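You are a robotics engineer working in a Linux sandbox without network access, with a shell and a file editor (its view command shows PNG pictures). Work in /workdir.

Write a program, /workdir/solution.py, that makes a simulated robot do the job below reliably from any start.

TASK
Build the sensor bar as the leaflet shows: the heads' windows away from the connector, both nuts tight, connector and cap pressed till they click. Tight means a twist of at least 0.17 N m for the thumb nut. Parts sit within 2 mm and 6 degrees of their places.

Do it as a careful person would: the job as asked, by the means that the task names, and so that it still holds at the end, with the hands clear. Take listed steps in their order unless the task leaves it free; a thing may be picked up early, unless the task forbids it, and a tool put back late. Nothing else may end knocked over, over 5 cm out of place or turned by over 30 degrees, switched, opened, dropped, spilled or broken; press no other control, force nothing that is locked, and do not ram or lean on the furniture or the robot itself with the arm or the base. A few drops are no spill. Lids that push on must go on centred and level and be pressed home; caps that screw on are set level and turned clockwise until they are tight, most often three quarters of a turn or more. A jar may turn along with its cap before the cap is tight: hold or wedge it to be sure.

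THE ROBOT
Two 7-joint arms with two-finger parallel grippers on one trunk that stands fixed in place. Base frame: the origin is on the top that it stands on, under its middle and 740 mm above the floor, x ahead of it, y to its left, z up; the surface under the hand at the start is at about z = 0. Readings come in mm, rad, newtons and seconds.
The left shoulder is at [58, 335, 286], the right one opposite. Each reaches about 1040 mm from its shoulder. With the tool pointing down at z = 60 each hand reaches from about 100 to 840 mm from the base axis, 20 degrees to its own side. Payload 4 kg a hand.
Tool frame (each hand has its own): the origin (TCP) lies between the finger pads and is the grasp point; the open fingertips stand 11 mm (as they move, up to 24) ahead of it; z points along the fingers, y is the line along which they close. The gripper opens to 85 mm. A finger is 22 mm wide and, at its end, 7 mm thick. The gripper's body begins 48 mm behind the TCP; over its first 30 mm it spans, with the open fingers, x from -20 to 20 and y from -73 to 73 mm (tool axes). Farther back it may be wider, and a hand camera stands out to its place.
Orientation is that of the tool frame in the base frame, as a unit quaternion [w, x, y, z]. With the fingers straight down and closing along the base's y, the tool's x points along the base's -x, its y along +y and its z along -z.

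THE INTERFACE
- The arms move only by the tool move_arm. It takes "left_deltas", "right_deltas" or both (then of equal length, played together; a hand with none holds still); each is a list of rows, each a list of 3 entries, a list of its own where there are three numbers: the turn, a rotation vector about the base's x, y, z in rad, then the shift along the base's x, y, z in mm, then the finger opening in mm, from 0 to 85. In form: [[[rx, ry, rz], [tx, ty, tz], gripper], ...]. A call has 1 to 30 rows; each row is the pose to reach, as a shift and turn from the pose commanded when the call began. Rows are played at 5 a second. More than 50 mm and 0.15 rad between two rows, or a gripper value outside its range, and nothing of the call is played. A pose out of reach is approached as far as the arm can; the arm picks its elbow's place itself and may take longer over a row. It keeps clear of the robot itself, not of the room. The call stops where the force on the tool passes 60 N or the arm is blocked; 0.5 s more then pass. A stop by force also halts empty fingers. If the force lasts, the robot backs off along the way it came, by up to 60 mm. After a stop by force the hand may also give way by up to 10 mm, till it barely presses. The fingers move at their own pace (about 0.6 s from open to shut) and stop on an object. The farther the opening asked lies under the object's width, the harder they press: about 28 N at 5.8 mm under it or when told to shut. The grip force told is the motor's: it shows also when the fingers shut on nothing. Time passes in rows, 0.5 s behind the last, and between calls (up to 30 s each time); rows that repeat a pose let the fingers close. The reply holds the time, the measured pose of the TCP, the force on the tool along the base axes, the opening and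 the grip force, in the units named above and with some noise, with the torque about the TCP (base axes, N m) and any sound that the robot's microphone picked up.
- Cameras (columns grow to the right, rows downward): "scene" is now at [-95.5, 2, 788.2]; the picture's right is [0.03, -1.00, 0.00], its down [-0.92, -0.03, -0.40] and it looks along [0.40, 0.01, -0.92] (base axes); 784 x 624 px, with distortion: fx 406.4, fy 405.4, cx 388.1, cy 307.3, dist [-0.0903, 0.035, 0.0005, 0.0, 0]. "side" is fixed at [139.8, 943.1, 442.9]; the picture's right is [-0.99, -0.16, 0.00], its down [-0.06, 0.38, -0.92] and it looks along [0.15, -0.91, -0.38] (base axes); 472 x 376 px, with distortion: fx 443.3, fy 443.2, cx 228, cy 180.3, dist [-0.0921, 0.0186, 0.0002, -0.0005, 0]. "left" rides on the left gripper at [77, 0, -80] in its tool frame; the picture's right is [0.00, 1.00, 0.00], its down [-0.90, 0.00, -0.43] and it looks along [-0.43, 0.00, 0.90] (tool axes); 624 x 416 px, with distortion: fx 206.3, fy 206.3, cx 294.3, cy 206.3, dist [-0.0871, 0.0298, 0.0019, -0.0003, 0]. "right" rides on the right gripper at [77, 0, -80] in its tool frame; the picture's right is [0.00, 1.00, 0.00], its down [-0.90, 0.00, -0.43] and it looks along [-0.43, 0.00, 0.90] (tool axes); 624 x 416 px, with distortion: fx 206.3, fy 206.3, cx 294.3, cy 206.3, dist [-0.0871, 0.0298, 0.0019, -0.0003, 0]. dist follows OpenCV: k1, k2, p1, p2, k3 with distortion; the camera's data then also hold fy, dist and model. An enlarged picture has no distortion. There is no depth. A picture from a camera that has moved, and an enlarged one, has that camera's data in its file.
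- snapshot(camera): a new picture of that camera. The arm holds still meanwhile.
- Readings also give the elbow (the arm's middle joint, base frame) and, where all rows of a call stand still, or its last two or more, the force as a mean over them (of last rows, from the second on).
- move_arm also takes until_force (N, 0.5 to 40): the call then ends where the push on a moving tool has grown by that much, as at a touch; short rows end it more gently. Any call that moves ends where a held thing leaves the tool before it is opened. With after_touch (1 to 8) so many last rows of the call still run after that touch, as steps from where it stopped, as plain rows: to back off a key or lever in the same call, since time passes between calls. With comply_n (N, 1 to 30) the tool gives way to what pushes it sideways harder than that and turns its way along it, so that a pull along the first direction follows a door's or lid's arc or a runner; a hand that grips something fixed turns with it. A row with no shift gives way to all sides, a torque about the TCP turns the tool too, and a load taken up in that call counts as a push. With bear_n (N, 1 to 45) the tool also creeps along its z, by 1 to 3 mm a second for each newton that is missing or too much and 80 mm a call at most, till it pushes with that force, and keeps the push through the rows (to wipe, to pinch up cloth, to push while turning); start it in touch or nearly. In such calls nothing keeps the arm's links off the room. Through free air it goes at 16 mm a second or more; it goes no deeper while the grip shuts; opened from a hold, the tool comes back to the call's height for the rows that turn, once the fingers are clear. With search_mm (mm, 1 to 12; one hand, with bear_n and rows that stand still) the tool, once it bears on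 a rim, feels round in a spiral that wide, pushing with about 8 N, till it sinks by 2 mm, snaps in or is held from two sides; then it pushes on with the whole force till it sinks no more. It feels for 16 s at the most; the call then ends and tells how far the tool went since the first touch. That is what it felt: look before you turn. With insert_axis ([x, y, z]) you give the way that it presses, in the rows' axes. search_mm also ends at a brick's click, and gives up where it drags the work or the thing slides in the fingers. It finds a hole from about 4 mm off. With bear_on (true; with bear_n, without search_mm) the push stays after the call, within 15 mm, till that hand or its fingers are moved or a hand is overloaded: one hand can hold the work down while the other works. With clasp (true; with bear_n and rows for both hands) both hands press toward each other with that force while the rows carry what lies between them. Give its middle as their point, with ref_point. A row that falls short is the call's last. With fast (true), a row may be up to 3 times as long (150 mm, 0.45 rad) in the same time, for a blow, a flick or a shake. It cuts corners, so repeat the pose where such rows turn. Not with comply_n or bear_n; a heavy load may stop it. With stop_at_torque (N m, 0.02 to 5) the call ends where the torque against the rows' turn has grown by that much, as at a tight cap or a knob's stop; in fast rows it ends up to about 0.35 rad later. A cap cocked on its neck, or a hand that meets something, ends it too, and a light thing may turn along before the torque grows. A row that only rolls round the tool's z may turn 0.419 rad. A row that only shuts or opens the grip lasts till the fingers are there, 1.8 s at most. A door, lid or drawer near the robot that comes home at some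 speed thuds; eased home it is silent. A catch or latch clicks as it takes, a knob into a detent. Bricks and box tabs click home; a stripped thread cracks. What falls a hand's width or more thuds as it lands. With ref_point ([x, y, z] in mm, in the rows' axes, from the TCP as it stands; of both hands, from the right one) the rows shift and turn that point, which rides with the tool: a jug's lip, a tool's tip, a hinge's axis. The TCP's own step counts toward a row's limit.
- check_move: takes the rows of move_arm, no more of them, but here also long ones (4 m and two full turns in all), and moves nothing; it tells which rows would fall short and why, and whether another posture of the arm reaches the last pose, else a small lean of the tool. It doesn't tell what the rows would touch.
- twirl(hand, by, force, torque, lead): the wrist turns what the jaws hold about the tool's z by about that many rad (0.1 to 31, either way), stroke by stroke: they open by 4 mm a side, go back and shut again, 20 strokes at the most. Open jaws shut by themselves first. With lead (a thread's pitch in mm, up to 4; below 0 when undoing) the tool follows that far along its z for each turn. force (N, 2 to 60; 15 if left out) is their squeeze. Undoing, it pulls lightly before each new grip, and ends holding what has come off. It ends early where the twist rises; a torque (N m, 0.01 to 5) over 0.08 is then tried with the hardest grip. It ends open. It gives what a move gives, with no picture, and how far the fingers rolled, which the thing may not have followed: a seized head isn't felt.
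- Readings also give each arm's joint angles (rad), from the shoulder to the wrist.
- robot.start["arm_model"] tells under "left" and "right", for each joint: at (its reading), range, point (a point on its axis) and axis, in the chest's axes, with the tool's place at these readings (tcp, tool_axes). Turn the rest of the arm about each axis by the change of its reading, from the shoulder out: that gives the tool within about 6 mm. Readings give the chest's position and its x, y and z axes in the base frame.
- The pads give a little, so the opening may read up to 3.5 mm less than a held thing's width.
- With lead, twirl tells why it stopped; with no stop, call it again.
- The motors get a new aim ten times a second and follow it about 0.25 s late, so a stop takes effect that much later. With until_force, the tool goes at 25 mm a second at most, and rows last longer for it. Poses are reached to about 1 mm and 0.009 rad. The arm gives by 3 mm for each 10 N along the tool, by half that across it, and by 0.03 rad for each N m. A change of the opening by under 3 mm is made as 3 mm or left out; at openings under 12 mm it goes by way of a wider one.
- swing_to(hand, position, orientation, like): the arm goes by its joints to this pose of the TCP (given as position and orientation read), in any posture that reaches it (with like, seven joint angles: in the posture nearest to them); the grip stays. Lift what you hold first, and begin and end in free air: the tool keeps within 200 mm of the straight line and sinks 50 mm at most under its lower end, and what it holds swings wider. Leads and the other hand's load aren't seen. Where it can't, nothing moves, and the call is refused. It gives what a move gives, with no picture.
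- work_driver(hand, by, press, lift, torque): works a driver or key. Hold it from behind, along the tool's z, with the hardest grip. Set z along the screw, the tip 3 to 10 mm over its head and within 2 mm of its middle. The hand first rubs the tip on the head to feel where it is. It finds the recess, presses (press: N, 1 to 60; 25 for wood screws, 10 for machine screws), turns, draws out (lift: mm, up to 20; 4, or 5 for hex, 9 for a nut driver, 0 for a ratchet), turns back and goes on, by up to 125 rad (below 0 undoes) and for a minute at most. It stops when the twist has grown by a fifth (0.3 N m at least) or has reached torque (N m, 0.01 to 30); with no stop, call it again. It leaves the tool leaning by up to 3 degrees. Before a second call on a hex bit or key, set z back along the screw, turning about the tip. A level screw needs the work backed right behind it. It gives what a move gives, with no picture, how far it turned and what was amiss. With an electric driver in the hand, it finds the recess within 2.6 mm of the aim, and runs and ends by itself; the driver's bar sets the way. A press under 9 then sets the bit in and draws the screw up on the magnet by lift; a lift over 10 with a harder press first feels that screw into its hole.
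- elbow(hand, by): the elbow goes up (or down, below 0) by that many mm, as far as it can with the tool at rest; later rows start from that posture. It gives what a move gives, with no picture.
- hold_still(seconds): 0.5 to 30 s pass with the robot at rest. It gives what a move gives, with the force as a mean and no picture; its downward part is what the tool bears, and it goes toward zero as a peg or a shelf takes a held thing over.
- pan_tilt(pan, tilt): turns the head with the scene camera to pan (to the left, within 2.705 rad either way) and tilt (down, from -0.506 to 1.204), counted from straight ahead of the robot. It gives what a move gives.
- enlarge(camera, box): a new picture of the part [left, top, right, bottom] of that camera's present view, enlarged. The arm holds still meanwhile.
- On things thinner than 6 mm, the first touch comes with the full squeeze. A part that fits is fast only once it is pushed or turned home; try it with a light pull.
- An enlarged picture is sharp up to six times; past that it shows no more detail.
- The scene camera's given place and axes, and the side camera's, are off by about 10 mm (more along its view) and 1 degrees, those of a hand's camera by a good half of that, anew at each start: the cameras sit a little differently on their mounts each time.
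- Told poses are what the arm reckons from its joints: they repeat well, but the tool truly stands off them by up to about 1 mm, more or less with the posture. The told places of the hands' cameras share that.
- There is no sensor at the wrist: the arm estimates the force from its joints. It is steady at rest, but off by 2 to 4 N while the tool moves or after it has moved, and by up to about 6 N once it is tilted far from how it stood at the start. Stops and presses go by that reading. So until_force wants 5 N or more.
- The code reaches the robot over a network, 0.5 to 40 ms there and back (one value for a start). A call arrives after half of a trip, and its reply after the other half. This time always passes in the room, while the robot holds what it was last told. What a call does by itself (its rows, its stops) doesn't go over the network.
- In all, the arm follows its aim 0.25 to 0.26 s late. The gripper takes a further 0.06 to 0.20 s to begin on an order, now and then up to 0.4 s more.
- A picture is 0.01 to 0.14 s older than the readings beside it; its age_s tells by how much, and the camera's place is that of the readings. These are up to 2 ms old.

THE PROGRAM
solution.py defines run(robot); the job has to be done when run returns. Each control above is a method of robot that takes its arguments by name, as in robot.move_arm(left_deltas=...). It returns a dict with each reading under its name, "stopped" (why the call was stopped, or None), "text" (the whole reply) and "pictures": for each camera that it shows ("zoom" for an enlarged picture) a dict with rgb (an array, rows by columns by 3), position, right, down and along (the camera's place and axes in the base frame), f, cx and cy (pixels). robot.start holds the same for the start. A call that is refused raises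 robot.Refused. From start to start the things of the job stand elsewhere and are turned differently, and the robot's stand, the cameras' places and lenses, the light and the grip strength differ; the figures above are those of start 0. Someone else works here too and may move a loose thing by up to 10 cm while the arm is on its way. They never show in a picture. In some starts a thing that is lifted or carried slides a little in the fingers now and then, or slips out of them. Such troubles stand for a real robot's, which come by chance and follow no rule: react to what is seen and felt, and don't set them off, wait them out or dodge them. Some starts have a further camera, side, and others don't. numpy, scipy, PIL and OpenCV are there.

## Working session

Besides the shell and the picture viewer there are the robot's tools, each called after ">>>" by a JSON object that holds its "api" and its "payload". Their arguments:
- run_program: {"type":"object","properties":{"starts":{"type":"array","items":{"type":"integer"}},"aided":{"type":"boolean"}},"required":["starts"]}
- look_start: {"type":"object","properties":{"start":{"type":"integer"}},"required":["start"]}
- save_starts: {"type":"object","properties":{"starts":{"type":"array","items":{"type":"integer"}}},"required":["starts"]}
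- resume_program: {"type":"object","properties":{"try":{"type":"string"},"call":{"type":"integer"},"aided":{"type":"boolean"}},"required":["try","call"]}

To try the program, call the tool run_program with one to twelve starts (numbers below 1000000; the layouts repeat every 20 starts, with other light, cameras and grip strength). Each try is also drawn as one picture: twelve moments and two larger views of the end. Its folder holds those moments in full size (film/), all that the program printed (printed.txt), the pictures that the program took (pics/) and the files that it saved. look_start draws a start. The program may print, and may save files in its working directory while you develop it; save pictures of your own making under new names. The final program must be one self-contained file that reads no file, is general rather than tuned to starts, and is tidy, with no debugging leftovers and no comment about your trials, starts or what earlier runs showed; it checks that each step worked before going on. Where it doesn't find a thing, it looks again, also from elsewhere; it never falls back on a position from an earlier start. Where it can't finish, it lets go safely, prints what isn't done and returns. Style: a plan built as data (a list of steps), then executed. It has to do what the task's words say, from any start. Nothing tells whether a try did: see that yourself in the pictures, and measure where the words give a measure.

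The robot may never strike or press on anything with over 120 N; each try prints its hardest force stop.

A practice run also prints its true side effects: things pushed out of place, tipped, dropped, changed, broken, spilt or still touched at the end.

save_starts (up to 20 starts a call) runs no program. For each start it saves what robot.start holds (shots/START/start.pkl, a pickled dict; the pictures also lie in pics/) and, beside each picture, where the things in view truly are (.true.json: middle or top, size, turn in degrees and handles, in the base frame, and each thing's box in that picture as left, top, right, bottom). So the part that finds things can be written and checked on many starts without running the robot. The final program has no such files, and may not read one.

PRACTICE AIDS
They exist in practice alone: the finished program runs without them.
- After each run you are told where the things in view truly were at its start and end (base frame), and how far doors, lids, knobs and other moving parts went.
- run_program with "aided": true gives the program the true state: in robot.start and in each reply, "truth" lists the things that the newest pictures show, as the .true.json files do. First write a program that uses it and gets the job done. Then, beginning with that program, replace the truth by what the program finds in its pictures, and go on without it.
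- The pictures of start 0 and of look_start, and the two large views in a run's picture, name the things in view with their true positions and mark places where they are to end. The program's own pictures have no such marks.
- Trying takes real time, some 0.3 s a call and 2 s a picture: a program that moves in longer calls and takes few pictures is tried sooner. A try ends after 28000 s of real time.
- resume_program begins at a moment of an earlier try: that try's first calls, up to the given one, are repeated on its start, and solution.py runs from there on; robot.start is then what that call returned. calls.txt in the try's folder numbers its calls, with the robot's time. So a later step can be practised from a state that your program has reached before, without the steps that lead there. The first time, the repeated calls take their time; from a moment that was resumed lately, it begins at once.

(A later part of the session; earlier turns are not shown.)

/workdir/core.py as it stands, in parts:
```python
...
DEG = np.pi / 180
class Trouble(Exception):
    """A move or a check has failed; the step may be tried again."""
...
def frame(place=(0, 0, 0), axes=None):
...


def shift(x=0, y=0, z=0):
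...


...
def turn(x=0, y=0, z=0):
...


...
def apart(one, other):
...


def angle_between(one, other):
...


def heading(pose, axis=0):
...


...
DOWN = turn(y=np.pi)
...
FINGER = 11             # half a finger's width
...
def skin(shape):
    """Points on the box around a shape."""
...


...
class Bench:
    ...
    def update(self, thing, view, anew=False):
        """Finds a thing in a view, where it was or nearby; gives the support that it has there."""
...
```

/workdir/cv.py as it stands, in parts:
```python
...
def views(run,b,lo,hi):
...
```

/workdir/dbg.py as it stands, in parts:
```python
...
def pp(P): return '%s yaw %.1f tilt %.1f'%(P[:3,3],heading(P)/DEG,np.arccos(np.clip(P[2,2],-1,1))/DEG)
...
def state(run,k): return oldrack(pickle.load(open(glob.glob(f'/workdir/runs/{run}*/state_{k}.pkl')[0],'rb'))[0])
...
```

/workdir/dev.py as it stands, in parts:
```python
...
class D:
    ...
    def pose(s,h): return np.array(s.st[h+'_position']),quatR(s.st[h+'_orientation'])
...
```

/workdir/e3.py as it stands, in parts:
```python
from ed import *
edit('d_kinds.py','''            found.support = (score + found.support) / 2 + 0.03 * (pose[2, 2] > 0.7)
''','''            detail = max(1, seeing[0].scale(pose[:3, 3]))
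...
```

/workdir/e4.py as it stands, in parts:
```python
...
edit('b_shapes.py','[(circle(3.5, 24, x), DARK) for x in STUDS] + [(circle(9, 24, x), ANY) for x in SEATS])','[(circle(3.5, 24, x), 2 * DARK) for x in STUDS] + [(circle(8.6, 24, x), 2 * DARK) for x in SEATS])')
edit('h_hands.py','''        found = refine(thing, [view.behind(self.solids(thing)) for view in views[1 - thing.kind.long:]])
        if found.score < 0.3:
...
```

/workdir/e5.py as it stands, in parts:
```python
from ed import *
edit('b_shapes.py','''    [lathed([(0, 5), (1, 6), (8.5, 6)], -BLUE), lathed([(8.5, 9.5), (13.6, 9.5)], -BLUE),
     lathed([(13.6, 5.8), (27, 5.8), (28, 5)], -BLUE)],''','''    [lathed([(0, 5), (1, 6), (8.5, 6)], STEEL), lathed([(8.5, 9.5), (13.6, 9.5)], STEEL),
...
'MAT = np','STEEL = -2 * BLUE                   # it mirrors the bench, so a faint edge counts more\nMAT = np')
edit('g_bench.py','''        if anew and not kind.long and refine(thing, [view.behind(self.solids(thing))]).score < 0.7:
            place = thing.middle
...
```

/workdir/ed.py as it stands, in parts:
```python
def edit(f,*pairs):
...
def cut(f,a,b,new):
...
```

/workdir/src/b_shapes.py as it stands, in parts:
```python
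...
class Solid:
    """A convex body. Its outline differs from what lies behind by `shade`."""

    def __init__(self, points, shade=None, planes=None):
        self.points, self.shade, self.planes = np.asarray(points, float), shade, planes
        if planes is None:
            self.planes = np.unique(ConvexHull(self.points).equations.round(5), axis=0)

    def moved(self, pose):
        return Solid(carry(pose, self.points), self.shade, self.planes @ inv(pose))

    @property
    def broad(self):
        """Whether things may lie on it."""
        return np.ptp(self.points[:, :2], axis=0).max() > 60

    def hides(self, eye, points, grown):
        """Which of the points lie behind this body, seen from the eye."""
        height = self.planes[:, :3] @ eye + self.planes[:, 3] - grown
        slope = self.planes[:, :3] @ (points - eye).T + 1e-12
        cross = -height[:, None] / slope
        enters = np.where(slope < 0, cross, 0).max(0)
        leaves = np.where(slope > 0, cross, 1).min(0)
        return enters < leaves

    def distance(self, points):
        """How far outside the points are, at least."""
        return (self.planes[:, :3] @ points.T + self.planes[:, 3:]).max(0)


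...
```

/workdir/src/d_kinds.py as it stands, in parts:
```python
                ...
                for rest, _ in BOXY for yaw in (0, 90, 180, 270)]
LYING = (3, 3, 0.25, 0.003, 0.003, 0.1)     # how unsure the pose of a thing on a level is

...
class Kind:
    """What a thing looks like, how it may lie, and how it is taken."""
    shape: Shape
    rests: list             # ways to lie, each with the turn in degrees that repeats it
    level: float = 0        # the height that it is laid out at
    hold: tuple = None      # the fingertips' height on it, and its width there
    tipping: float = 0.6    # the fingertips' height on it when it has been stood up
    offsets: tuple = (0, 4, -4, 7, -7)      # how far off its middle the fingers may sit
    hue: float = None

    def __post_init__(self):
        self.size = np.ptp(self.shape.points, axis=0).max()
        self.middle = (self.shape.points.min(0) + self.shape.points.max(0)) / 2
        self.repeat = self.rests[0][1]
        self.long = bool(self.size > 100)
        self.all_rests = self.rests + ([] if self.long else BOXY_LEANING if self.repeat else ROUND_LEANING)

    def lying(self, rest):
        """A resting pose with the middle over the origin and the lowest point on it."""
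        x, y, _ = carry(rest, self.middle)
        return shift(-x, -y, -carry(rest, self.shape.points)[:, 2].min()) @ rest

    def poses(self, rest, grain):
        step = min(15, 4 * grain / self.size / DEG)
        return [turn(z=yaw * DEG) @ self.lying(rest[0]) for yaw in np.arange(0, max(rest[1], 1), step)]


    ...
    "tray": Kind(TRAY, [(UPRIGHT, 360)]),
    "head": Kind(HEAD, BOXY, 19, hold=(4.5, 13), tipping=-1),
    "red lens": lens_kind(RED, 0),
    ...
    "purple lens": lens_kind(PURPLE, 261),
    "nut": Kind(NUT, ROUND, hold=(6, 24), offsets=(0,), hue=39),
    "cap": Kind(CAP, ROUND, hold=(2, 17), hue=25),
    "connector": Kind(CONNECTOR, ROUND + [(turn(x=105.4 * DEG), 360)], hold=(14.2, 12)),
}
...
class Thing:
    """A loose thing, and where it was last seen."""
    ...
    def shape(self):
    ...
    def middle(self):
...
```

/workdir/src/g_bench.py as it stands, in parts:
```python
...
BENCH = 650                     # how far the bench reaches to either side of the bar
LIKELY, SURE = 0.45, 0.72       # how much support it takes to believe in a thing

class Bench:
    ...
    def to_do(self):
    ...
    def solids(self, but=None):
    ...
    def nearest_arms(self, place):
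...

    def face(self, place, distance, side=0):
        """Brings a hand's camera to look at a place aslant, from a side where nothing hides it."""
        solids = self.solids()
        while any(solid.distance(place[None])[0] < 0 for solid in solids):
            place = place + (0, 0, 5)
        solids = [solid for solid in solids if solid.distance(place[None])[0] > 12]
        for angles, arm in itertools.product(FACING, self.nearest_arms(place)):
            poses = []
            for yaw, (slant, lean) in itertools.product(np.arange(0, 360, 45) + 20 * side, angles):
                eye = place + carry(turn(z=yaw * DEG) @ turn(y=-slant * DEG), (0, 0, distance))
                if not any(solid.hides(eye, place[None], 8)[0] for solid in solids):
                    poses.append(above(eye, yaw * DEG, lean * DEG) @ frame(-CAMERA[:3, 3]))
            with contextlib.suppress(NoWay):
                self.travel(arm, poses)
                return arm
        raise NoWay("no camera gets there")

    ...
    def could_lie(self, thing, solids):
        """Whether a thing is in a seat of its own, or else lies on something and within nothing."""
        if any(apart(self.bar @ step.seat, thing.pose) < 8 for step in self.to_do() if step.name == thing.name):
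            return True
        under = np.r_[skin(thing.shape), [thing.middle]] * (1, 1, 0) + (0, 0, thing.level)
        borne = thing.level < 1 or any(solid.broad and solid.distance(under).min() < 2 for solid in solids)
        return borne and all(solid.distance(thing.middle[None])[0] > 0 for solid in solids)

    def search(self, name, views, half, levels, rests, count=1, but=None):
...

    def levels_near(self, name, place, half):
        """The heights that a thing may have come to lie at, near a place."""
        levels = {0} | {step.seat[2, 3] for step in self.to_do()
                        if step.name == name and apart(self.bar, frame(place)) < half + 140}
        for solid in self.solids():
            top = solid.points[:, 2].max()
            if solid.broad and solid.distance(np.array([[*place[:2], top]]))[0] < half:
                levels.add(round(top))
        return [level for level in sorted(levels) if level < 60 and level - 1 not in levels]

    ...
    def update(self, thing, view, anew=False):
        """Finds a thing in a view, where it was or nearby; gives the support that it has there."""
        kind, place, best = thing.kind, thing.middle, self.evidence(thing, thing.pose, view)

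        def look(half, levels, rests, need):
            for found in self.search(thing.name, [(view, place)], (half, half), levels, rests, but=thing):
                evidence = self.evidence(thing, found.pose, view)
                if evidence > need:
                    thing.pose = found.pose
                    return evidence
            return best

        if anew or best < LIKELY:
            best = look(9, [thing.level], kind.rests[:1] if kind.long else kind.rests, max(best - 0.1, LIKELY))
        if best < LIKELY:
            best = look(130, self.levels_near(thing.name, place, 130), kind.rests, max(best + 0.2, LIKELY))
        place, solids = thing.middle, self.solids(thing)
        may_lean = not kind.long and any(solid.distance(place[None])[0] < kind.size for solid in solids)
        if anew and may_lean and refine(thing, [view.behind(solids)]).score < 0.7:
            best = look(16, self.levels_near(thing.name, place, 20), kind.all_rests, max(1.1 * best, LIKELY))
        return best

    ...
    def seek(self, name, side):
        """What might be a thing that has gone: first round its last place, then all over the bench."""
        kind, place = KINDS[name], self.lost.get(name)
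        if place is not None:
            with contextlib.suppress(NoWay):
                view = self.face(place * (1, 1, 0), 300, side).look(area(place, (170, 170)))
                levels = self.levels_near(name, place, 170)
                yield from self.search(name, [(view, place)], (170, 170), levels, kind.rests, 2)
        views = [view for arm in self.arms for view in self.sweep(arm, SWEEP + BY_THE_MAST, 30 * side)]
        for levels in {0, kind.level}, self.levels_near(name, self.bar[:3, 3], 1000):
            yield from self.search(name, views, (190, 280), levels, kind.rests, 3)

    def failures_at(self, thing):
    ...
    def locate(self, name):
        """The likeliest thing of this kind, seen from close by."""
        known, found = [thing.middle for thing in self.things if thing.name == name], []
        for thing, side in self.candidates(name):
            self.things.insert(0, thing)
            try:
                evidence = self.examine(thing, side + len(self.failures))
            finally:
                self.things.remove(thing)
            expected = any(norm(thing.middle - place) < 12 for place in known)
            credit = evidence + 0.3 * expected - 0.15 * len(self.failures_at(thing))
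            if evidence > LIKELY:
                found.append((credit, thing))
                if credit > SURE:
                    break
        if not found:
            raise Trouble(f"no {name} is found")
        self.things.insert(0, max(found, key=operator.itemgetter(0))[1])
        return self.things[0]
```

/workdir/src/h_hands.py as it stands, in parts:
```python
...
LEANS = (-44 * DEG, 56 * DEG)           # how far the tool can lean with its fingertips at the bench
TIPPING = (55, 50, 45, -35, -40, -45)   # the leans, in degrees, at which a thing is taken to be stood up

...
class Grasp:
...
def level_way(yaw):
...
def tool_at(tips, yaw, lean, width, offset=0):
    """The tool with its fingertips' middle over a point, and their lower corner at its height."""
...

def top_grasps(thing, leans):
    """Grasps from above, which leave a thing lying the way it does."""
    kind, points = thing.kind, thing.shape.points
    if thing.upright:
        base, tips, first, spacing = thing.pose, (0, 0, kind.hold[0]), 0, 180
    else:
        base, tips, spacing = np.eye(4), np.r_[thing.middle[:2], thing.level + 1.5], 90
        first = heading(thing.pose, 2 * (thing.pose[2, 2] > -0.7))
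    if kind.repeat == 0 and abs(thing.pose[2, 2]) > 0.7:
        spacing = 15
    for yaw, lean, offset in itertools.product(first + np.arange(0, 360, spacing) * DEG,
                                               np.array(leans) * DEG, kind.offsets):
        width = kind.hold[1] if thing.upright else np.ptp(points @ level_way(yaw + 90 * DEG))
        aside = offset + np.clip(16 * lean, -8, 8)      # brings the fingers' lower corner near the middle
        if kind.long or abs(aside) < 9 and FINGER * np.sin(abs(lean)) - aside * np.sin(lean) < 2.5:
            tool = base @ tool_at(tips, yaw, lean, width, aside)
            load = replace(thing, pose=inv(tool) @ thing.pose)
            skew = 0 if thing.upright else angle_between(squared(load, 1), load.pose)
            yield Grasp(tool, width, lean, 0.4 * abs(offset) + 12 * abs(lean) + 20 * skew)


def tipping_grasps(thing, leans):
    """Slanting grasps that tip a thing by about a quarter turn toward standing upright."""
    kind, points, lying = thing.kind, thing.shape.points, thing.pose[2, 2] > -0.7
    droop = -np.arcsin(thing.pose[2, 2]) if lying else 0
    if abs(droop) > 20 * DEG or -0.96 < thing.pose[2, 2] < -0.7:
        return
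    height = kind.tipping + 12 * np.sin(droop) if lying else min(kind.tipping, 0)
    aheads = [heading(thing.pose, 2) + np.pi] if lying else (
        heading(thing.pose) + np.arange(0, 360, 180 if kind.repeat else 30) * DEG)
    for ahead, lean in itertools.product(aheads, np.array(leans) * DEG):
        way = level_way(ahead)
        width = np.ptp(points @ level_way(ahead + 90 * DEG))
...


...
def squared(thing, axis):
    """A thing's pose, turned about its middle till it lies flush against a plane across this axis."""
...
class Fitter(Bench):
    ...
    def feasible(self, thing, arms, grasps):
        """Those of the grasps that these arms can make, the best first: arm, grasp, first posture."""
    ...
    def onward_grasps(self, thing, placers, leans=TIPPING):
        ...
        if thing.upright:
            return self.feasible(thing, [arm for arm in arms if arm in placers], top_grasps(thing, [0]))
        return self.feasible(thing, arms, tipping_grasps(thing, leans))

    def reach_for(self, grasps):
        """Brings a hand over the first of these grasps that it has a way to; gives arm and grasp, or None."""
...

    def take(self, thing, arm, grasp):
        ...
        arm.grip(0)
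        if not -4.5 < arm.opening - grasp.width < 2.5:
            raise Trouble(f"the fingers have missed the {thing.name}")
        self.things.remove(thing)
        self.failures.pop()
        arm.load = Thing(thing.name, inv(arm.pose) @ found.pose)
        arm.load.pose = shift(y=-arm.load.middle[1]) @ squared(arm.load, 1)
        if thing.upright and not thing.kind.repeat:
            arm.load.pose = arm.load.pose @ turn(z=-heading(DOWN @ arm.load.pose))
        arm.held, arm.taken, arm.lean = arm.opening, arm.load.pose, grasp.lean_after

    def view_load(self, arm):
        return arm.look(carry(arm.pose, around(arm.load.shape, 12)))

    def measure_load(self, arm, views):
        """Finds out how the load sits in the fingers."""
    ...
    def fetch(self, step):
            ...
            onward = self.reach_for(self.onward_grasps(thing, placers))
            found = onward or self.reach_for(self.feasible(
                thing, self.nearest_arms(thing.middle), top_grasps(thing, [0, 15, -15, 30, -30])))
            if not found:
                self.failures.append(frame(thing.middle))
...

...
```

```bash
cd /workdir && cat harness.py drv.py cv.py lg.sh fakeall.sh ed.py; ls; ls tries 2>/dev/null | tail -20
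```

```text
"""dev only: logging, checkpoints"""
import sys,os,time,pickle,traceback
import core
from dbg import *
LOG=None; T0=time.time(); N=[0]; ROB=None
def log(*a):
    print('%4.0fs c%d'%(time.time()-T0,N[0]),*a,file=LOG,flush=True)
class Rob:
    def __init__(s,r,start=None): s.r=r; s.start=start or r.start; s.Refused=r.Refused; s.truth=None
    def __getattr__(s,n):
        f=getattr(s.r,n)
        def call(**k):
            N[0]+=1
            try: r=f(**k)
            except s.Refused as e: N[0]-=1; log('   refused',n,e); raise
            if 'truth' in r and r['truth']: s.truth=r['truth']
            if n in('move_arm','swing_to','twirl','hold_still'):
                side=k.get('hand') or ('left' if 'left_deltas' in k else 'right')
                how={a:b for a,b in k.items() if 'deltas' not in a and a not in('hand','position','orientation','like')}
                t=r['text']; extra=[l for l in t.split('\n') if not l.startswith(('left','right','chest','head','clock'))]
                if n=='twirl': log('twirl',k['torque'],r[side+'_position'],[l for l in t.split('\n') if l.startswith(('fingers','strokes','stopped'))])
                if 'heard' in t: log('HEARD',[l for l in t.split('\n') if 'heard' in l])
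                log('     ',n,side,how or '',np.array(r[side+'_position']),'F',np.array(r[side+'_force']),'op',r[side+'_opening'],'t',r['clock'],r['stopped'] or '',' | '.join(extra)[:600] if 0 else '')
            return r
        return call
K=[0]
def wrap(cls,name,show=None):
    f=getattr(cls,name)
    def g(self,*a,**k):
        try: r=f(self,*a,**k)
        except Trouble as e: log('!!',name,e); raise
        if show: log(name,show(self,r,*a))
        return r
    setattr(cls,name,g)
_fit=core.fit; LAST=[]
def fit2(shape,guess,views,*a,**k):
    r=_fit(shape,guess,views,*a,**k); caller=sys._getframe(1).f_code.co_name
    if caller=='<genexpr>': caller=sys._getframe(2).f_code.co_name
    if caller in('evidence','refine','measure_load','measure_bar','sits'):
        d=between(guess,r.pose); K[0]+=1
        log('   fit',K[0],caller,'score %.2f sup %.2f'%(r.score,r.support),d[:3],d[3:]/DEG)
        if K[0]<600 and caller!='evidence': cv2.imwrite('fit_%03d_%s.jpg'%(K[0],caller),np.hstack([cv2.resize(draw(v,shape,r.pose,n=500 if len(shape.solids)>3 else 150),(624,414)) for v in views]))
    return r
core.fit=fit2
wrap(Bench,'update',lambda s,r,t,v,*a:f'{t.name} {r:.2f} {pp(t.pose)}')
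wrap(Bench,'search',lambda s,r,n,*a:f'{n} '+'; '.join(pp(t.pose) for t in r))
wrap(Bench,'calibrate',lambda s,r,arm,*a:f'{arm.side} {arm.mount_error[:3,3]} {pp(s.bar)}')
wrap(Fitter,'take',lambda s,r,t,arm,g:f'{t.name} {arm.side} {pp(g.tool)} w {g.width:.1f} op {g.opening:.1f} cost {g.cost:.1f}')
wrap(Fitter,'measure_load',lambda s,r,arm,v:pp(DOWN@arm.load.pose))
wrap(Fitter,'put_in',lambda s,r,arm,st:f'{st.name} over goal {between(r,arm.pose)[:3]}')
for n in('set_aside','locate','line_up'): wrap(Fitter,n)
def save(b,tag):
    r=b.robot; b.robot=None
    for a in b.arms: a.robot=None
    pickle.dump((b,r.start,N[0]),open(f'state_{tag}.pkl','wb')); b.robot=r
    for a in b.arms: a.robot=r
    log('== saved',tag)
def begin(robot,state=None):
    global LOG
    LOG=open('log.txt','w')
    if not state: return Fitter(Rob(robot))
    b,st,N[0]=pickle.load(open(state,'rb')); b.robot=Rob(robot,st); oldrack(b)
    for a in b.arms:
        a.robot=b.robot
        for k,v in dict(clicked=False,taken=None,lean=0).items(): a.__dict__.setdefault(k,v)
    b.__dict__.setdefault("failures",[]); b.__dict__.setdefault("lost",{})
    b.done=[min((p for p in PLAN if p.name==d.name),key=lambda p:apart(p.seat,d.seat)) for d in b.done]
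    return b

class Stop(Exception): pass
def main(robot,state,last):
    b=begin(robot,state)
    do=Fitter.do
    def do2(s,step):
        i=PLAN.index(step)
        if i>last: raise Stop
        log('STEP',i,step.name)
        try: do(s,step)
        except Trouble as e: log('TROUBLE',step.name,e); raise
        save(s,i+1)
    Fitter.do=do2
    rec=Fitter.recover
    def rec2(s,c):
        if any(a.load for a in s.arms) or s.to_do(): save(s,'t%d'%N[0])
        log('RECOVER',c); rec(s,c)
    Fitter.recover=rec2
    sv=Fitter.survey
    def sv2(s,a):
        if not s.things: sv(s,a); save(s,0)
    Fitter.survey=sv2
    if state and '_t' in os.path.basename(state): rec(b,True)  # resumed in trouble
    def once(r): core.Fitter=Fitter; return b
    core.Fitter=once
    try: core.run(b.robot)
    except Stop: pass
    except Exception as e: log(traceback.format_exc()); print('CRASH',repr(e))
    finally: core.Fitter=Fitter
    log('END')
for n in('sits','inspect'): wrap(Fitter,n,lambda s,r,*a:f'{a[-1].name} {r}')

def droptest(robot,prob,names=None):
    """dev only: let go of loads on the way, to exercise the recovery"""
    rng=np.random.default_rng(int(abs(sum(robot.start['left_position'])+sum(robot.start['right_position']))*10)+int(robot.start['pictures']['scene']['rgb'].sum())%1000)
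    sw=Arm.swings; cv=Bench.convey; ON=[0]; seen=collections.Counter()
    def convey(s,arm,goals):
        n=arm.load.name; key=(n,len(s.done)); seen[key]+=1
        ON[0]=seen[key]==1+(n=='connector' and rng.random()<.5) and (not names or n.split()[-1] in names) and rng.random()<prob
        try: return cv(s,arm,goals)
        finally: ON[0]=0
    def swings(arm,postures):
        if not(ON[0] and arm.load): return sw(arm,postures)
        line=[arm.joints]+list(postures); u=rng.uniform(.15,1)*(len(line)-1); i=min(int(u),len(line)-2)
        a=line[i]+(line[i+1]-line[i])*(u-i); sw(arm,line[1:i+1]+[a]); ON[0]=0
        d=(arm.chain(line[i+1])[2]-arm.chain(line[i])[2])[:3,3]; d=unit(d*(1,1,0))*8
        log('DROP',arm.load.name,arm.pose[:3,3]); print('drop',arm.load.name,arm.pose[:3,3].round())
        load=arm.load; arm.load=None; arm.order=min(85,arm.held+14); arm.play([np.r_[d*k,0,0,0] for k in(1,2,3,3)]); arm.load=load; arm.grip(0)
        raise Trouble('dropped')
    Arm.swings=swings; Bench.convey=convey
import sys
state=sys.argv[1] if len(sys.argv)>1 and sys.argv[1]!='-' else None
import os; state=state and os.path.abspath(state)
last=int(sys.argv[2]) if len(sys.argv)>2 else 99
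import shutil,time,os
tag=time.strftime('%d%H%M%S'); d=f'/workdir/snap/{tag}'; os.makedirs(d)
for f in('core.py','harness.py','dbg.py'): shutil.copy('/workdir/'+f,d)
open('/workdir/solution.py','w').write(f'''import sys; sys.path[:0]=[{d!r},'/workdir']
import harness
def run(robot):
    {os.environ.get('DEV','pass')}
    harness.main(robot,{state!r},{last})
''')
if state:
    import pickle,core; print('call',pickle.load(open(state,'rb'))[2])
from dbg import *
def views(run,b,lo,hi):
    d=glob.glob(f'/workdir/runs/{run}*')[0]
    calls=[l.split() for l in open(d+'/calls.txt')]
    fs=sorted(glob.glob(d+'/pics/*_zoom.json'),key=lambda f:int(f.split('/')[-1].split('_')[0]))
    en=[int(c[0]) for c in calls if c[3]=='enlarge']
    side={}
    for l in open(d+'/log.txt'):
        m=re.match(r' *\d+s c(\d+) +(move_arm|swing_to) (left|right)',l)
        if m: side[int(m[1])]=m[3]
    for l in open(d+'/log.txt'):
        if 'REFUSED' in l: k=int(l.split()[1][1:]); en=[c+(c>=k) for c in en]
    out={}
    for c,f in zip(en,fs):
        if lo<=c<=hi:
            k=max([s for s in side if s<c],default=None); arm=b.arms[side.get(k)=='right']
            out[c]=pv(run,int(f.split('/')[-1].split('_')[0]),arm)
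    return out
def bgr(v): return np.ascontiguousarray(np.clip(v.plain[...,::-1],0,255)).astype(np.uint8)
#!/bin/bash
# lg.sh RUN [all]
f=$(ls -d /workdir/runs/$1*/log.txt | head -1)
if [ -z "$2" ]; then grep -v "^ *[0-9]*s c[0-9]*       " $f; else cat $f; fi | grep -v "fit.*measure_load" | sed -E 's/^ *[0-9]+s //; s/  +/ /g; s/the force on the tool changed by as much as was asked; the commanded pose now lies on the row.s line, as far along as the tool got/TOUCH/g' | cut -c1-${W:-200}
export OMP_NUM_THREADS=1 OPENBLAS_NUM_THREADS=1; timeout 560 python3 fake.py 0 1 2 3 4 5 6 7 8 9 > /tmp/a 2>&1 & timeout 560 python3 fake.py 10 11 12 13 14 15 16 17 18 19 > /tmp/b 2>&1; wait; cat /tmp/a /tmp/b | sed -E 's/ [a-z ]{4}:[lr]0//g'
def edit(f,*pairs):
    f='/workdir/src/'+f; s=open(f).read()
    for a,b in zip(pairs[::2],pairs[1::2]):
        assert s.count(a)==1,(f,a,s.count(a))
        s=s.replace(a,b)
    open(f,'w').write(s)
def cut(f,a,b,new):
    f='/workdir/src/'+f; s=open(f).read(); i=s.index(a); j=s.index(b,i) if b else len(s)
    open(f,'w').write(s[:i]+new+s[j:])
E5.pkl
__pycache__
ba.py
ba2.py
build.sh
conn.pkl
core.py
cv.py
data.py
dbg.py
dev.py
drv.py
dump.py
e1.py
e2.py
e3.py
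e4.py
e5.py
ed.py
fake.py
fakeall.sh
geo.py
harness.py
kin.py
lg.sh
m1.py
m2.py
pics
runs
sheet.py
shots
snap
solution.py
src
src_old1
src_old2
src_old3
src_old4
src_old5
start0
stats.py
t1.py
t10.py
t11.py
t12.py
t13.py
t14.py
t15.py
t16.py
t17.py
t18.py
t19.py
t2.py
t20.py
t21.py
t22.py
t23.py
t24.py
t25.py
t26.py
t27.py
t28.py
t29.py
t3.py
t30.py
t31.py
t32.py
t33.py
t34.py
t35.py
t36.py
t37.py
t38.py
t39.py
t4.py
t40.py
t41.py
t42.py
t43.py
t44.py
t45.py
t46.py
t47.py
t48.py
t49.py
t5.py
t50.py
t51.py
t6.py
t7.py
t8.py
t9.py
tsurvey.py
tune.py
v
```

```bash
cd /workdir && cat dbg.py t51.py; ls runs | tail -12; ls runs/038_start401/*.pkl | tail -8; W=150 ./lg.sh 038_start401 | tail -30
```

```text
from core import *
import pickle,json,glob,time
from sheet import sheet
np.set_printoptions(precision=2,suppress=True,linewidth=170)
def draw(view,shape,pose,im=None,col=(0,255,255),k=1,n=220):
    if im is None: im=cv2.resize(np.ascontiguousarray(np.clip(view.rgb[...,::-1],0,255)).astype(np.uint8),None,fx=k,fy=k,interpolation=cv2.INTER_CUBIC)
    p,t,s=edges(shape,pose,view.pose[:3,3],shape.girth/n,True); p=p[view.shows(p)]
    for u in view.project(p): cv2.circle(im,tuple(np.round(((u+.5)*k-.5)*8).astype(int)),5,col,-1,cv2.LINE_AA,3)
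    return im
def crop(view,pts,im,k=1,pad=15,size=None):
    u=view.project(pts)*k; lo=np.maximum(u.min(0)-pad,0).astype(int); hi=(u.max(0)+pad).astype(int)
    c=im[lo[1]:hi[1],lo[0]:hi[0]]
    if c.size==0: c=im
    if size: s=size/max(c.shape[:2]); c=cv2.resize(c,None,fx=s,fy=s,interpolation=cv2.INTER_CUBIC)
    return c
def pp(P): return '%s yaw %.1f tilt %.1f'%(P[:3,3],heading(P)/DEG,np.arccos(np.clip(P[2,2],-1,1))/DEG)
def oldrack(b):
    if 'racks' in b.__dict__:
        p=b.racks[0].points; c=p.mean(0); d=[s.points.mean(0) for s in b.racks]; yaw=np.arctan2(*(p[1]-p[6])[1::-1]) 
        v=d[0]-d[1]; yaw=np.arctan2(v[1],v[0])-np.pi/2+np.arctan2(5,80)
        b.rack=RACK.moved(shift(*c[:2])@turn(z=yaw)@shift(-5,-40)).solids; del b.racks
    return b
def state(run,k): return oldrack(pickle.load(open(glob.glob(f'/workdir/runs/{run}*/state_{k}.pkl')[0],'rb'))[0])
def pv(run,n,arm):
    f=glob.glob(f'/workdir/runs/{run}*/pics/{n:03d}_zoom.json')[0]; p=json.load(open(f)); p['rgb']=cv2.imread(f[:-4]+'png')[...,::-1]
    v=View(p,arm.mount_error,arm.gains); v.tool=v.told@inv(CAMERA); return v
def flatim(v,plane,half,grain,tick=5,gain=1):
    im=np.ascontiguousarray(np.clip(v.flat(plane,half,grain)[0]*gain,0,255).astype(np.uint8)[::-1,:,::-1]); h,w=im.shape[:2]
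    for x in np.arange(-int(half[0]/tick),int(half[0]/tick)+1)*tick:
        for y in np.arange(-int(half[1]/tick),int(half[1]/tick)+1)*tick:
            cv2.circle(im,(int(round(w//2+x/grain)),int(round(h//2-y/grain))),1 if x or y else 2,(0,255,255),-1)
    return im
Shape.creases=[]
from cv import *
def show(run,st,c,half=45,place=None,size=520,overlay=True):
    b=state(run,st); v=views(run,b,c,c)[c]; t=b.things[0]; place=t.middle if place is None else np.array(place,float)
    im=cv2.resize(bgr(v),None,fx=2,fy=2,interpolation=cv2.INTER_CUBIC)
    if overlay:
        for o in b.things: im=draw(v,o.kind.shape,o.pose,im,k=2,n=500 if o.kind.long else 50,col=(0,255,255) if o is t else (0,0,255))
        im=draw(v,b.built(),b.bar,im,k=2,n=600,col=(0,255,0))
    return crop(v,area(place,(half,half),0,30),im,k=2,size=size)
if __name__=='__main__':
  sheet([show('038_start401','t723',723),show('038_start412','t1123',1123),show('038_start417','t179',179),show('038_start406','t255',247,120,(290,-120,0)),show('038_start406','t255',250),show('038_start401','t723',722,100)],'v/s.png',3)
035_start330
035_start333
035_start335
035_start337
035_start338
035_start339
036_start337
037_start337
038_start401
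038_start406
038_start412
038_start417
runs/038_start401/state_t728.pkl
runs/038_start401/state_t733.pkl
runs/038_start401/state_t738.pkl
runs/038_start401/state_t74.pkl
runs/038_start401/state_t743.pkl
runs/038_start401/state_t833.pkl
runs/038_start401/state_t920.pkl
runs/038_start401/state_t922.pkl
c914 fit 500 refine score 0.98 sup 1.20 [-1.7 -0.38 -2.7 ] [ 1.23 -4.87 -0.91]
c914 search yellow lens [ 336.4 -224.95 8.1 ] yaw 132.2 tilt 90.0; [ 335.98 -223.12 20.1 ] yaw 131.5 tilt 90.0
c916 fit 501 evidence score 1.00 sup 1.12 [-0.12 -0.56 -0.12] [-0.06 -0.08 0.09]
c916 update cap 1.12 [ 447.87 -239.15 0. ] yaw 2.6 tilt 0.0
c916 fit 502 evidence score 0.97 sup 1.18 [-0.4 -1.05 -0.01] [ 0.01 -0.01 -4.25]
c916 update yellow lens 1.18 [ 336.4 -224.95 8.1 ] yaw 132.2 tilt 90.0
c917 fit 503 evidence score 0.94 sup 1.14 [ 0.63 -1.04 -0.12] [ 0.04 -0.04 -1.35]
c917 search yellow lens [ 336.96 -226.04 8.1 ] yaw 130.6 tilt 90.0
c917 fit 504 evidence score 0.94 sup 1.14 [ 0.08 0.03 -0.12] [ 0.03 -0.04 0.15]
c917 fit 505 refine score 0.94 sup 1.14 [ 0.08 0.03 -0.12] [ 0.03 -0.04 0.15]
c917 fit 506 refine score 0.98 sup 1.20 [-1.79 -0.3 -2.71] [ 0.91 -5.23 -0.4 ]
c917 update yellow lens 1.14 [ 336.96 -226.04 8.1 ] yaw 130.6 tilt 90.0
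c917 fit 507 refine score 0.94 sup 1.14 [ 0.08 0.03 -0.12] [ 0.03 -0.04 0.15]
c917 fit 508 refine score 0.98 sup 1.20 [-1.79 -0.3 -2.71] [ 0.91 -5.23 -0.4 ]
c919 fit 509 evidence score 1.00 sup 1.12 [-0.01 -0.33 -0.13] [-0.07 -0.07 -1.38]
c919 update cap 1.12 [ 447.87 -239.15 0. ] yaw 2.6 tilt 0.0
c919 fit 510 evidence score 0.76 sup 0.91 [ 5.66 -1.16 -0.1 ] [-0.01 0.01 0.88]
c919 update yellow lens 0.91 [ 335.98 -223.12 20.1 ] yaw 131.5 tilt 90.0
c920 fit 511 evidence score 0.15 sup 0.11 [0.01 1.81 0.01] [ 0. -0. 1.61]
c920 search yellow lens [ 341.94 -224.8 20.1 ] yaw 132.8 tilt 90.0
c920 fit 512 evidence score 0.47 sup 0.52 [ 0.02 0.05 -0.05] [-0.01 0.02 0.33]
c920 update yellow lens 0.52 [ 341.94 -224.8 20.1 ] yaw 132.8 tilt 90.0
c920 fit 513 refine score 0.47 sup 0.52 [ 0.02 0.05 -0.05] [-0.01 0.02 0.33]
c920 fit 514 refine score 0.97 sup 1.18 [ -6.7 -1.27 -15.21] [ 2.28 -4.08 -2.7 ]
c920 TROUBLE yellow lens no hand can get at the yellow lens
c920 == saved t920
c920 RECOVER True
c922 == saved t922
c922 RECOVER True
c926 END
```

```bash
cd /workdir && export OMP_NUM_THREADS=1 OPENBLAS_NUM_THREADS=1 && python3 t51.py && echo ok
```

```text
ok
```

View /workdir/v/s.png

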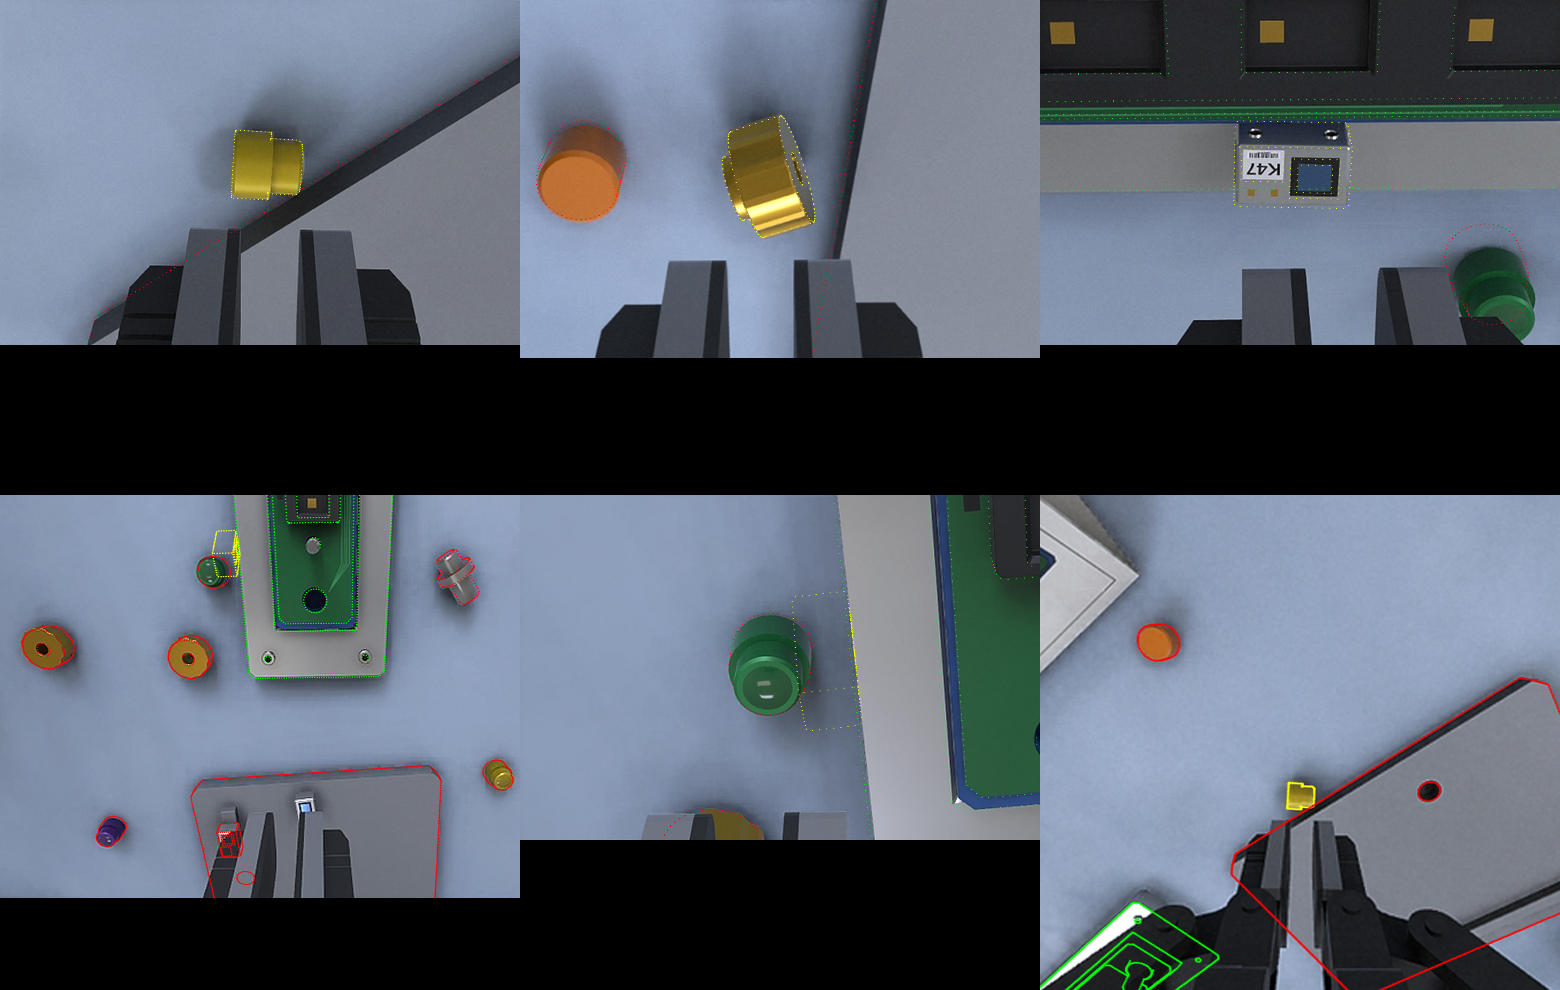

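```bash
cd /workdir && rm -rf src_old6 && cp -r src src_old6 && cat > /tmp/e.py <<'EOF'
from ed import *
cut('h_hands.py','def top_grasps(thing, leans):','def tipping_grasps','''def slants(kind, leans, offsets):
    """Pairs of a lean and an offset that keep the fingers' lower corner by a thing's middle, with costs."""
    for lean, offset in itertools.product(np.array(leans) * DEG, offsets):
        aside = offset + np.clip(16 * lean, -8, 8)
        if kind.long or abs(aside) < 9 and FINGER * np.sin(abs(lean)) - aside * np.sin(lean) < 2.5:
            yield lean, aside, 0.4 * abs(offset) + 12 * abs(lean)


def proper_grasps(thing, leans):
    """Grasps from above that hold an upright thing where it is meant to be held."""
    kind = thing.kind
    tips, width = kind.hold
    for yaw in np.arange(0, 360, 180 if kind.repeat else 15) * DEG:
        for lean, aside, cost in slants(kind, leans, kind.offsets):
            yield Grasp(thing.pose @ tool_at((0, 0, tips), yaw, lean, width, aside), width, lean, cost)


def loose_grasps(thing, leans):
    """Grasps from above and any side, to get a small thing out of a tight spot as it lies."""
    points = thing.shape.points
    first = heading(thing.pose, 2 * (abs(thing.pose[2, 2]) < 0.7))
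    for yaw, rise in itertools.product(first + np.arange(0, 360, 15) * DEG, (1.5, 4.5)):
        width = np.ptp(points @ level_way(yaw + 90 * DEG))
        for lean, aside, cost in slants(thing.kind, leans, OFFSETS):
            tool = tool_at((*thing.middle[:2], thing.level + rise), yaw, lean, width, aside)
            load = replace(thing, pose=inv(tool) @ thing.pose)
            yield Grasp(tool, width, lean, cost + rise + 20 * angle_between(squared(load, 1), load.pose))


''')
edit('h_hands.py',
'top_grasps(thing, [0]))','proper_grasps(thing, [0]))',
'''    def reach_for(self, grasps):''','''    def other_grasps(self, thing):
        """Grasps that only serve to put a thing somewhere else."""
        arms = self.nearest_arms(thing.middle)
        if thing.upright:
            yield from self.feasible(thing, arms, proper_grasps(thing, SLANTING))
        if not thing.kind.long:
            yield from self.feasible(thing, arms, loose_grasps(thing, SLANTING))

    def reach_for(self, grasps):''',
'''            found = onward or self.reach_for(self.feasible(
                thing, self.nearest_arms(thing.middle), top_grasps(thing, [0, 15, -15, 30, -30])))
''','''            found = onward or self.reach_for(self.other_grasps(thing))
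''',
'''TIPPING = (55''','''SLANTING = (0, 15, -15, 30, -30)        # the leans, in degrees, at which a thing is taken to be moved
TIPPING = (55''',
'''        if not -4.5 < arm.opening - grasp.width < 2.5:
            raise Trouble(f"the fingers have missed the {thing.name}")
        self.things.remove(thing)
        self.failures.pop()
        arm.load = Thing(thing.name, inv(arm.pose) @ found.pose)
        arm.load.pose = shift(y=-arm.load.middle[1]) @ squared(arm.load, 1)
        if thing.upright and not thing.kind.repeat:
            arm.load.pose = arm.load.pose @ turn(z=-heading(DOWN @ arm.load.pose))
        arm.held, arm.taken, arm.lean = arm.opening, arm.load.pose, grasp.lean_after
''','''        load = Thing(thing.name, inv(arm.pose) @ found.pose)
        load.pose = shift(y=-load.middle[1]) @ squared(load, 1)
        if not min(grasp.width, np.ptp(load.shape.points[:, 1])) - 4.5 < arm.opening < grasp.width + 2.5:
            raise Trouble(f"the fingers have missed the {thing.name}")
        if thing.upright and not thing.kind.repeat:
            load.pose = load.pose @ turn(z=-heading(DOWN @ load.pose))
        self.things.remove(thing)
        self.failures.pop()
        arm.load, arm.taken, arm.held, arm.lean = load, load.pose, arm.opening, grasp.lean_after
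''')
edit('d_kinds.py',
'''    offsets: tuple = (0, 4, -4, 7, -7)      # how far off its middle the fingers may sit
''','''    offsets: tuple = OFFSETS
    sure: float = 0.72      # the support, from close by, that leaves no doubt of it
''',
'''LYING = (3''','''OFFSETS = (0, 4, -4, 7, -7)                 # how far off a thing's middle the fingers may sit
LYING = (3''',
'hold=(4.5, 13), tipping=-1)','hold=(4.5, 13), tipping=-1, sure=1.15)',
'offsets=(0,), hue=39)','offsets=(0,), sure=1.2, hue=39)',
'360)], hold=(14.2, 12))','360)], hold=(14.2, 12), sure=0.68)')
edit('g_bench.py',
'LIKELY, SURE = 0.45, 0.72       # how much support it takes to believe in a thing','LIKELY = 0.45                   # how much support it takes to believe in a thing',
'''        under = np.r_[skin(thing.shape), [thing.middle]] * (1, 1, 0) + (0, 0, thing.level)
        borne = thing.level < 1 or any(solid.broad and solid.distance(under).min() < 2 for solid in solids)
        return borne and all(solid.distance(thing.middle[None])[0] > 0 for solid in solids)
''','''        middle, level = thing.middle[None], thing.level
        under = (skin(thing.shape) if thing.kind.long else middle) * (1, 1, 0) + (0, 0, level)
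        borne = level < 1 or any(solid.broad and abs(solid.top - level) < 1.6 and solid.distance(under).min() < 3
                                 for solid in solids)
        return borne and all(solid.distance(middle)[0] > 3 for solid in solids)
''',
'''        levels = {0} | {step.seat[2, 3] for step in self.to_do()
                        if step.name == name and apart(self.bar, frame(place)) < half + 140}
        for solid in self.solids():
            top = solid.points[:, 2].max()
            if solid.broad and solid.distance(np.array([[*place[:2], top]]))[0] < half:
                levels.add(round(top))
''','''        levels = {0} | {step.seat[2, 3] for step in self.to_do()
                        if step.name == name and apart(self.bar @ step.seat, frame(place)) < half + 50}
        levels |= {round(solid.top) for solid in self.solids(but)
                   if solid.broad and solid.distance(np.array([[*place[:2], solid.top]]))[0] < half}
''',
'def levels_near(self, name, place, half):','def levels_near(self, name, place, half, but=None):',
'''        def look(half, levels, rests, need):
''','''        def look(half, rests, need):
            levels = self.levels_near(thing.name, place, half + kind.size / 2, thing)
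''',
'''look(9, [thing.level], kind.rests[:1]''','''look(9, kind.rests[:1]''',
'look(130, self.levels_near(thing.name, place, 130), kind.rests,','look(130, kind.rests,',
'look(16, self.levels_near(thing.name, place, 20), kind.all_rests,','look(16, kind.all_rests,',
'''            expected = any(norm(thing.middle - place) < 12 for place in known)
            credit = evidence + 0.3 * expected - 0.15 * len(self.failures_at(thing))
''','''            failures = len(self.failures_at(thing))
            expected = not failures and any(norm(thing.middle - place) < 12 for place in known)
            credit = evidence / thing.kind.sure + 0.4 * expected - 0.15 * failures
''',
'if credit > SURE:','if credit > 1:',
'''    def face(self, place, distance, side=0):''','''    def face(self, place, distance, side=0, steeper=0):''',
'turn(y=-slant * DEG)','turn(y=(steeper - slant) * DEG)',
'self.face(place * (1, 1, 0), 300, side)','self.face(place * (1, 1, 0), 300, side, 20)',
)
edit('b_shapes.py','''    def hides(self''','''    @property
    def top(self):
        return self.points[:, 2].max()

    def hides(self''')
EOF
python3 /tmp/e.py && ./build.sh; grep -n "top_grasps\|SURE" *.py src/*.py | grep -v "^core" | head; cat fake.py
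```

```text
e4.py:12:''','LIKELY, SURE =','BENCH = 650                     # how far the bench reaches to either side of the bar\nLIKELY, SURE =')
"""offline kinematic stand-in for planning tests"""
import core,sys,traceback
from data import *
cv2.setNumThreads(1)
class Fake:
    class Refused(Exception): pass
    def __init__(s,start):
        s.start=start; s.m={k:Arm(s,k) for k in('left','right')}; s.j={k:a.joints for k,a in s.m.items()}; s.op={k:85 for k in s.m}; s.w=0; s.n=0; s.trace=[]
        for k,a in s.m.items(): s.start[k+'_position']=list(a.chain(a.joints)[2][:3,3])
    def reply(s):
        r={'stopped':None,'text':'heard: snap'}; s.n+=1
        for k,a in s.m.items():
            P=a.chain(s.j[k])[2]; x,y,z,w=Rotation.from_matrix(P[:3,:3]).as_quat()
            r.update({k+'_position':P[:3,3],k+'_orientation':[w,x,y,z],k+'_joint angles':s.j[k],k+'_opening':s.op[k],k+'_grasp_force':0,k+'_force':[0,0,0]})
        return r
    def swing_to(s,hand,position,orientation,like): s.j[hand]=np.array(like); s.trace.append(position); return s.reply()
    def twirl(s,**k): return dict(s.reply(),stopped='rose to the torque')
    def move_arm(s,left_deltas=None,right_deltas=None,**k):
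        side='left' if left_deltas else 'right'; a=s.m[side]; P=a.chain(s.j[side])[2]
        for r,t,g in left_deltas or right_deltas:
            lim=a.limits; a.limits=lim+(-.08,.08); j=a.solve(nudge(P,np.r_[t,r]),s.j[side]); a.limits=lim
            if j is None: print('   fake: unreachable',side,P[:3,3],t); break
            s.j[side]=j; s.op[side]=g if g>0 else s.w
        return s.reply()
class Dummy:
    def behind(s,x): return s
    def shows(s,p): return np.zeros(1)
Arm.look=lambda s,p: Dummy()
core.refine=lambda t,v,reach=4: Fit(t.pose,1,1)
class Sim(Fitter):
    def update(s,*a,**k): return 1.0
    def measure_load(s,a,v): pass
    def measure_bar(s,*a): return True
    def sits(s,*a): return True
    def take(s,t,a,g):
        s.robot.w=g.width; s.notes.append(f"{t.name[:4]}:{a.side[0]}{np.arccos(-g.tool[2,2])/DEG:.0f}"); super().take(t,a,g); s.robot.trace=[]
    def convey(s,a,g):
        s.robot.trace=[]; r=super().convey(a,g); z=max(p[2] for p in s.robot.trace)-28
        if z>85: s.notes.append('HIGH%d'%z)
        return r
def make(n):
    st=pickle.load(open(f'shots/{n}/start.pkl','rb')); b=Sim(Fake(st)); b.notes=[]
    d=pickle.load(open(RUNS[n]+'/data.pkl','rb')); b.bar=d['cal']['left'][1]
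    for a in b.arms: a.bar=b.bar
    T=truths(n); l=[t for t in T if t['name']=='leaflet']
    b.leaflet=LEAFLET.moved(shift(*l[0]['centre'][:2])@turn(z=l[0]['yaw']*DEG)@shift(y=-96.5) if l else flattened(d['leaflet'])).solids
    for k,kind in KINDS.items():
        if k=='tray':
            h=[t for t in T if t['name']=='sensor head'][0]; c=true_of(n,k)[0]; b.things.append(Thing(k,shift(*c[:2])@turn(z=h['yaw']*DEG))); continue
        for t in T:
            if t['name']==NAMES.get(k,k):
                rest=turn(y=np.pi/2) if t['tilt']>45 else UPRIGHT
                b.things.append(Thing(k,shift(*t['centre'][:2],kind.level)@turn(z=t['yaw']*DEG)@kind.lying(rest)))
                if k=='board': b.rack=RACK.moved(b.things[-1].pose@shift(10,-40,-12)).solids
    for a in b.arms: b.park(a)
    return b
if __name__=='__main__':
  for n in map(int,sys.argv[1:]):
    t=time.time(); b=make(n)
    for step in PLAN:
        try:
            try: b.do(step)
            except Trouble as e:
                b.notes.append(f'({e} {[f.name for f in traceback.extract_tb(e.__traceback__)][2:]})'); b.recover(True); b.do(step)
        except Trouble as e:
            b.notes.append(f'\n   !!{step.name}: {e} {[f.name for f in traceback.extract_tb(e.__traceback__)][2:]}\n')
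            for a in b.arms:
                a.load=None
                if a not in b.parked: a.slide(shift(z=80)@a.aim)
            b.things=[t for t in b.things if t is not next((t for t in b.things if t.name==step.name),None)]; b.done.append(step)
    print(n,'%.0fs'%(time.time()-t),b.robot.n,' '.join(x for x in b.notes),flush=True)
```

```bash
cd /workdir && export OMP_NUM_THREADS=1 OPENBLAS_NUM_THREADS=1 && cat > t52.py <<'EOF'
from cv import *
for run,st,c in (('038_start401','t723',723),('038_start412','t1123',1123),('038_start417','t179',179),('038_start417','t153',153)):
    b=state(run,st); t=b.things[0]
    b.done=[min((p for p in PLAN if p.name==d.name),key=lambda p:apart(p.seat,d.seat)) for d in b.done]
    v=views(run,b,c,c)[c]
    t0=time.time(); print(run,t.name,pp(t.pose),t.level); e=b.update(t,v,True); print('  ->',e,pp(t.pose),t.level,time.time()-t0)
    b.failures=[]; t0=time.time()
    for arm,g,j in itertools.islice(b.other_grasps(t),0,6,2): print('   ',arm.side,pp(g.tool),'w %.1f op %.1f cost %.1f'%(g.width,g.opening,g.cost))
    print(time.time()-t0)
EOF
python3 t52.py
```

```text
038_start401 yellow lens [ 337.25 -224.73    8.1 ] yaw 132.6 tilt 90.0 0.0
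  -> 0.8602726307800472 [ 337.26 -224.73    8.1 ] yaw 132.6 tilt 90.0 0.0 1.0068190097808838
    right [ 337.28 -233.9    28.8 ] yaw -32.4 tilt 180.0 w 19.0 op 29.0 cost 7.3
    right [ 335.19 -231.35   25.73] yaw -17.4 tilt 180.0 w 20.8 op 30.8 cost 8.2
    right [ 338.05 -232.24   25.73] yaw -17.4 tilt 180.0 w 20.8 op 30.8 cost 9.4
0.9204246997833252
038_start412 nut [ 423.41 -100.6    11.6 ] yaw 113.7 tilt 90.0 0.0
  -> 1.6697979037943154 [ 423.41 -100.6    11.6 ] yaw 113.7 tilt 90.0 0.0 1.6900951862335205
    right [ 420.73 -104.86   25.54] yaw 158.7 tilt 180.0 w 24.2 op 34.2 cost -0.8
    right [ 423.41 -100.6    25.6 ] yaw -156.3 tilt 180.0 w 23.2 op 33.2 cost 0.3
    right [ 423.52 -105.95   25.54] yaw 158.7 tilt 180.0 w 24.2 op 34.2 cost 0.4
1.069183588027954
038_start417 head [343.99  40.41  19.  ] yaw -91.7 tilt 0.0 19.0
  -> 1.6400827256877424 [346.15  40.66  15.  ] yaw -91.7 tilt 0.0 15.0 6.277832508087158
    right [350.15  40.54  40.72] yaw 178.3 tilt 180.0 w 21.0 op 31.0 cost -2.2
    right [353.15  40.45  40.72] yaw 178.3 tilt 180.0 w 21.0 op 31.0 cost -1.6
    right [353.15  40.45  43.72] yaw 178.3 tilt 180.0 w 21.0 op 31.0 cost -1.6
1.3534536361694336Traceback (most recent call last):
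  File "/workdir/t52.py", line 5, in <module>
    v=views(run,b,c,c)[c]
      ~~~~~~~~~~~~~~~~^^^
KeyError: 153
```

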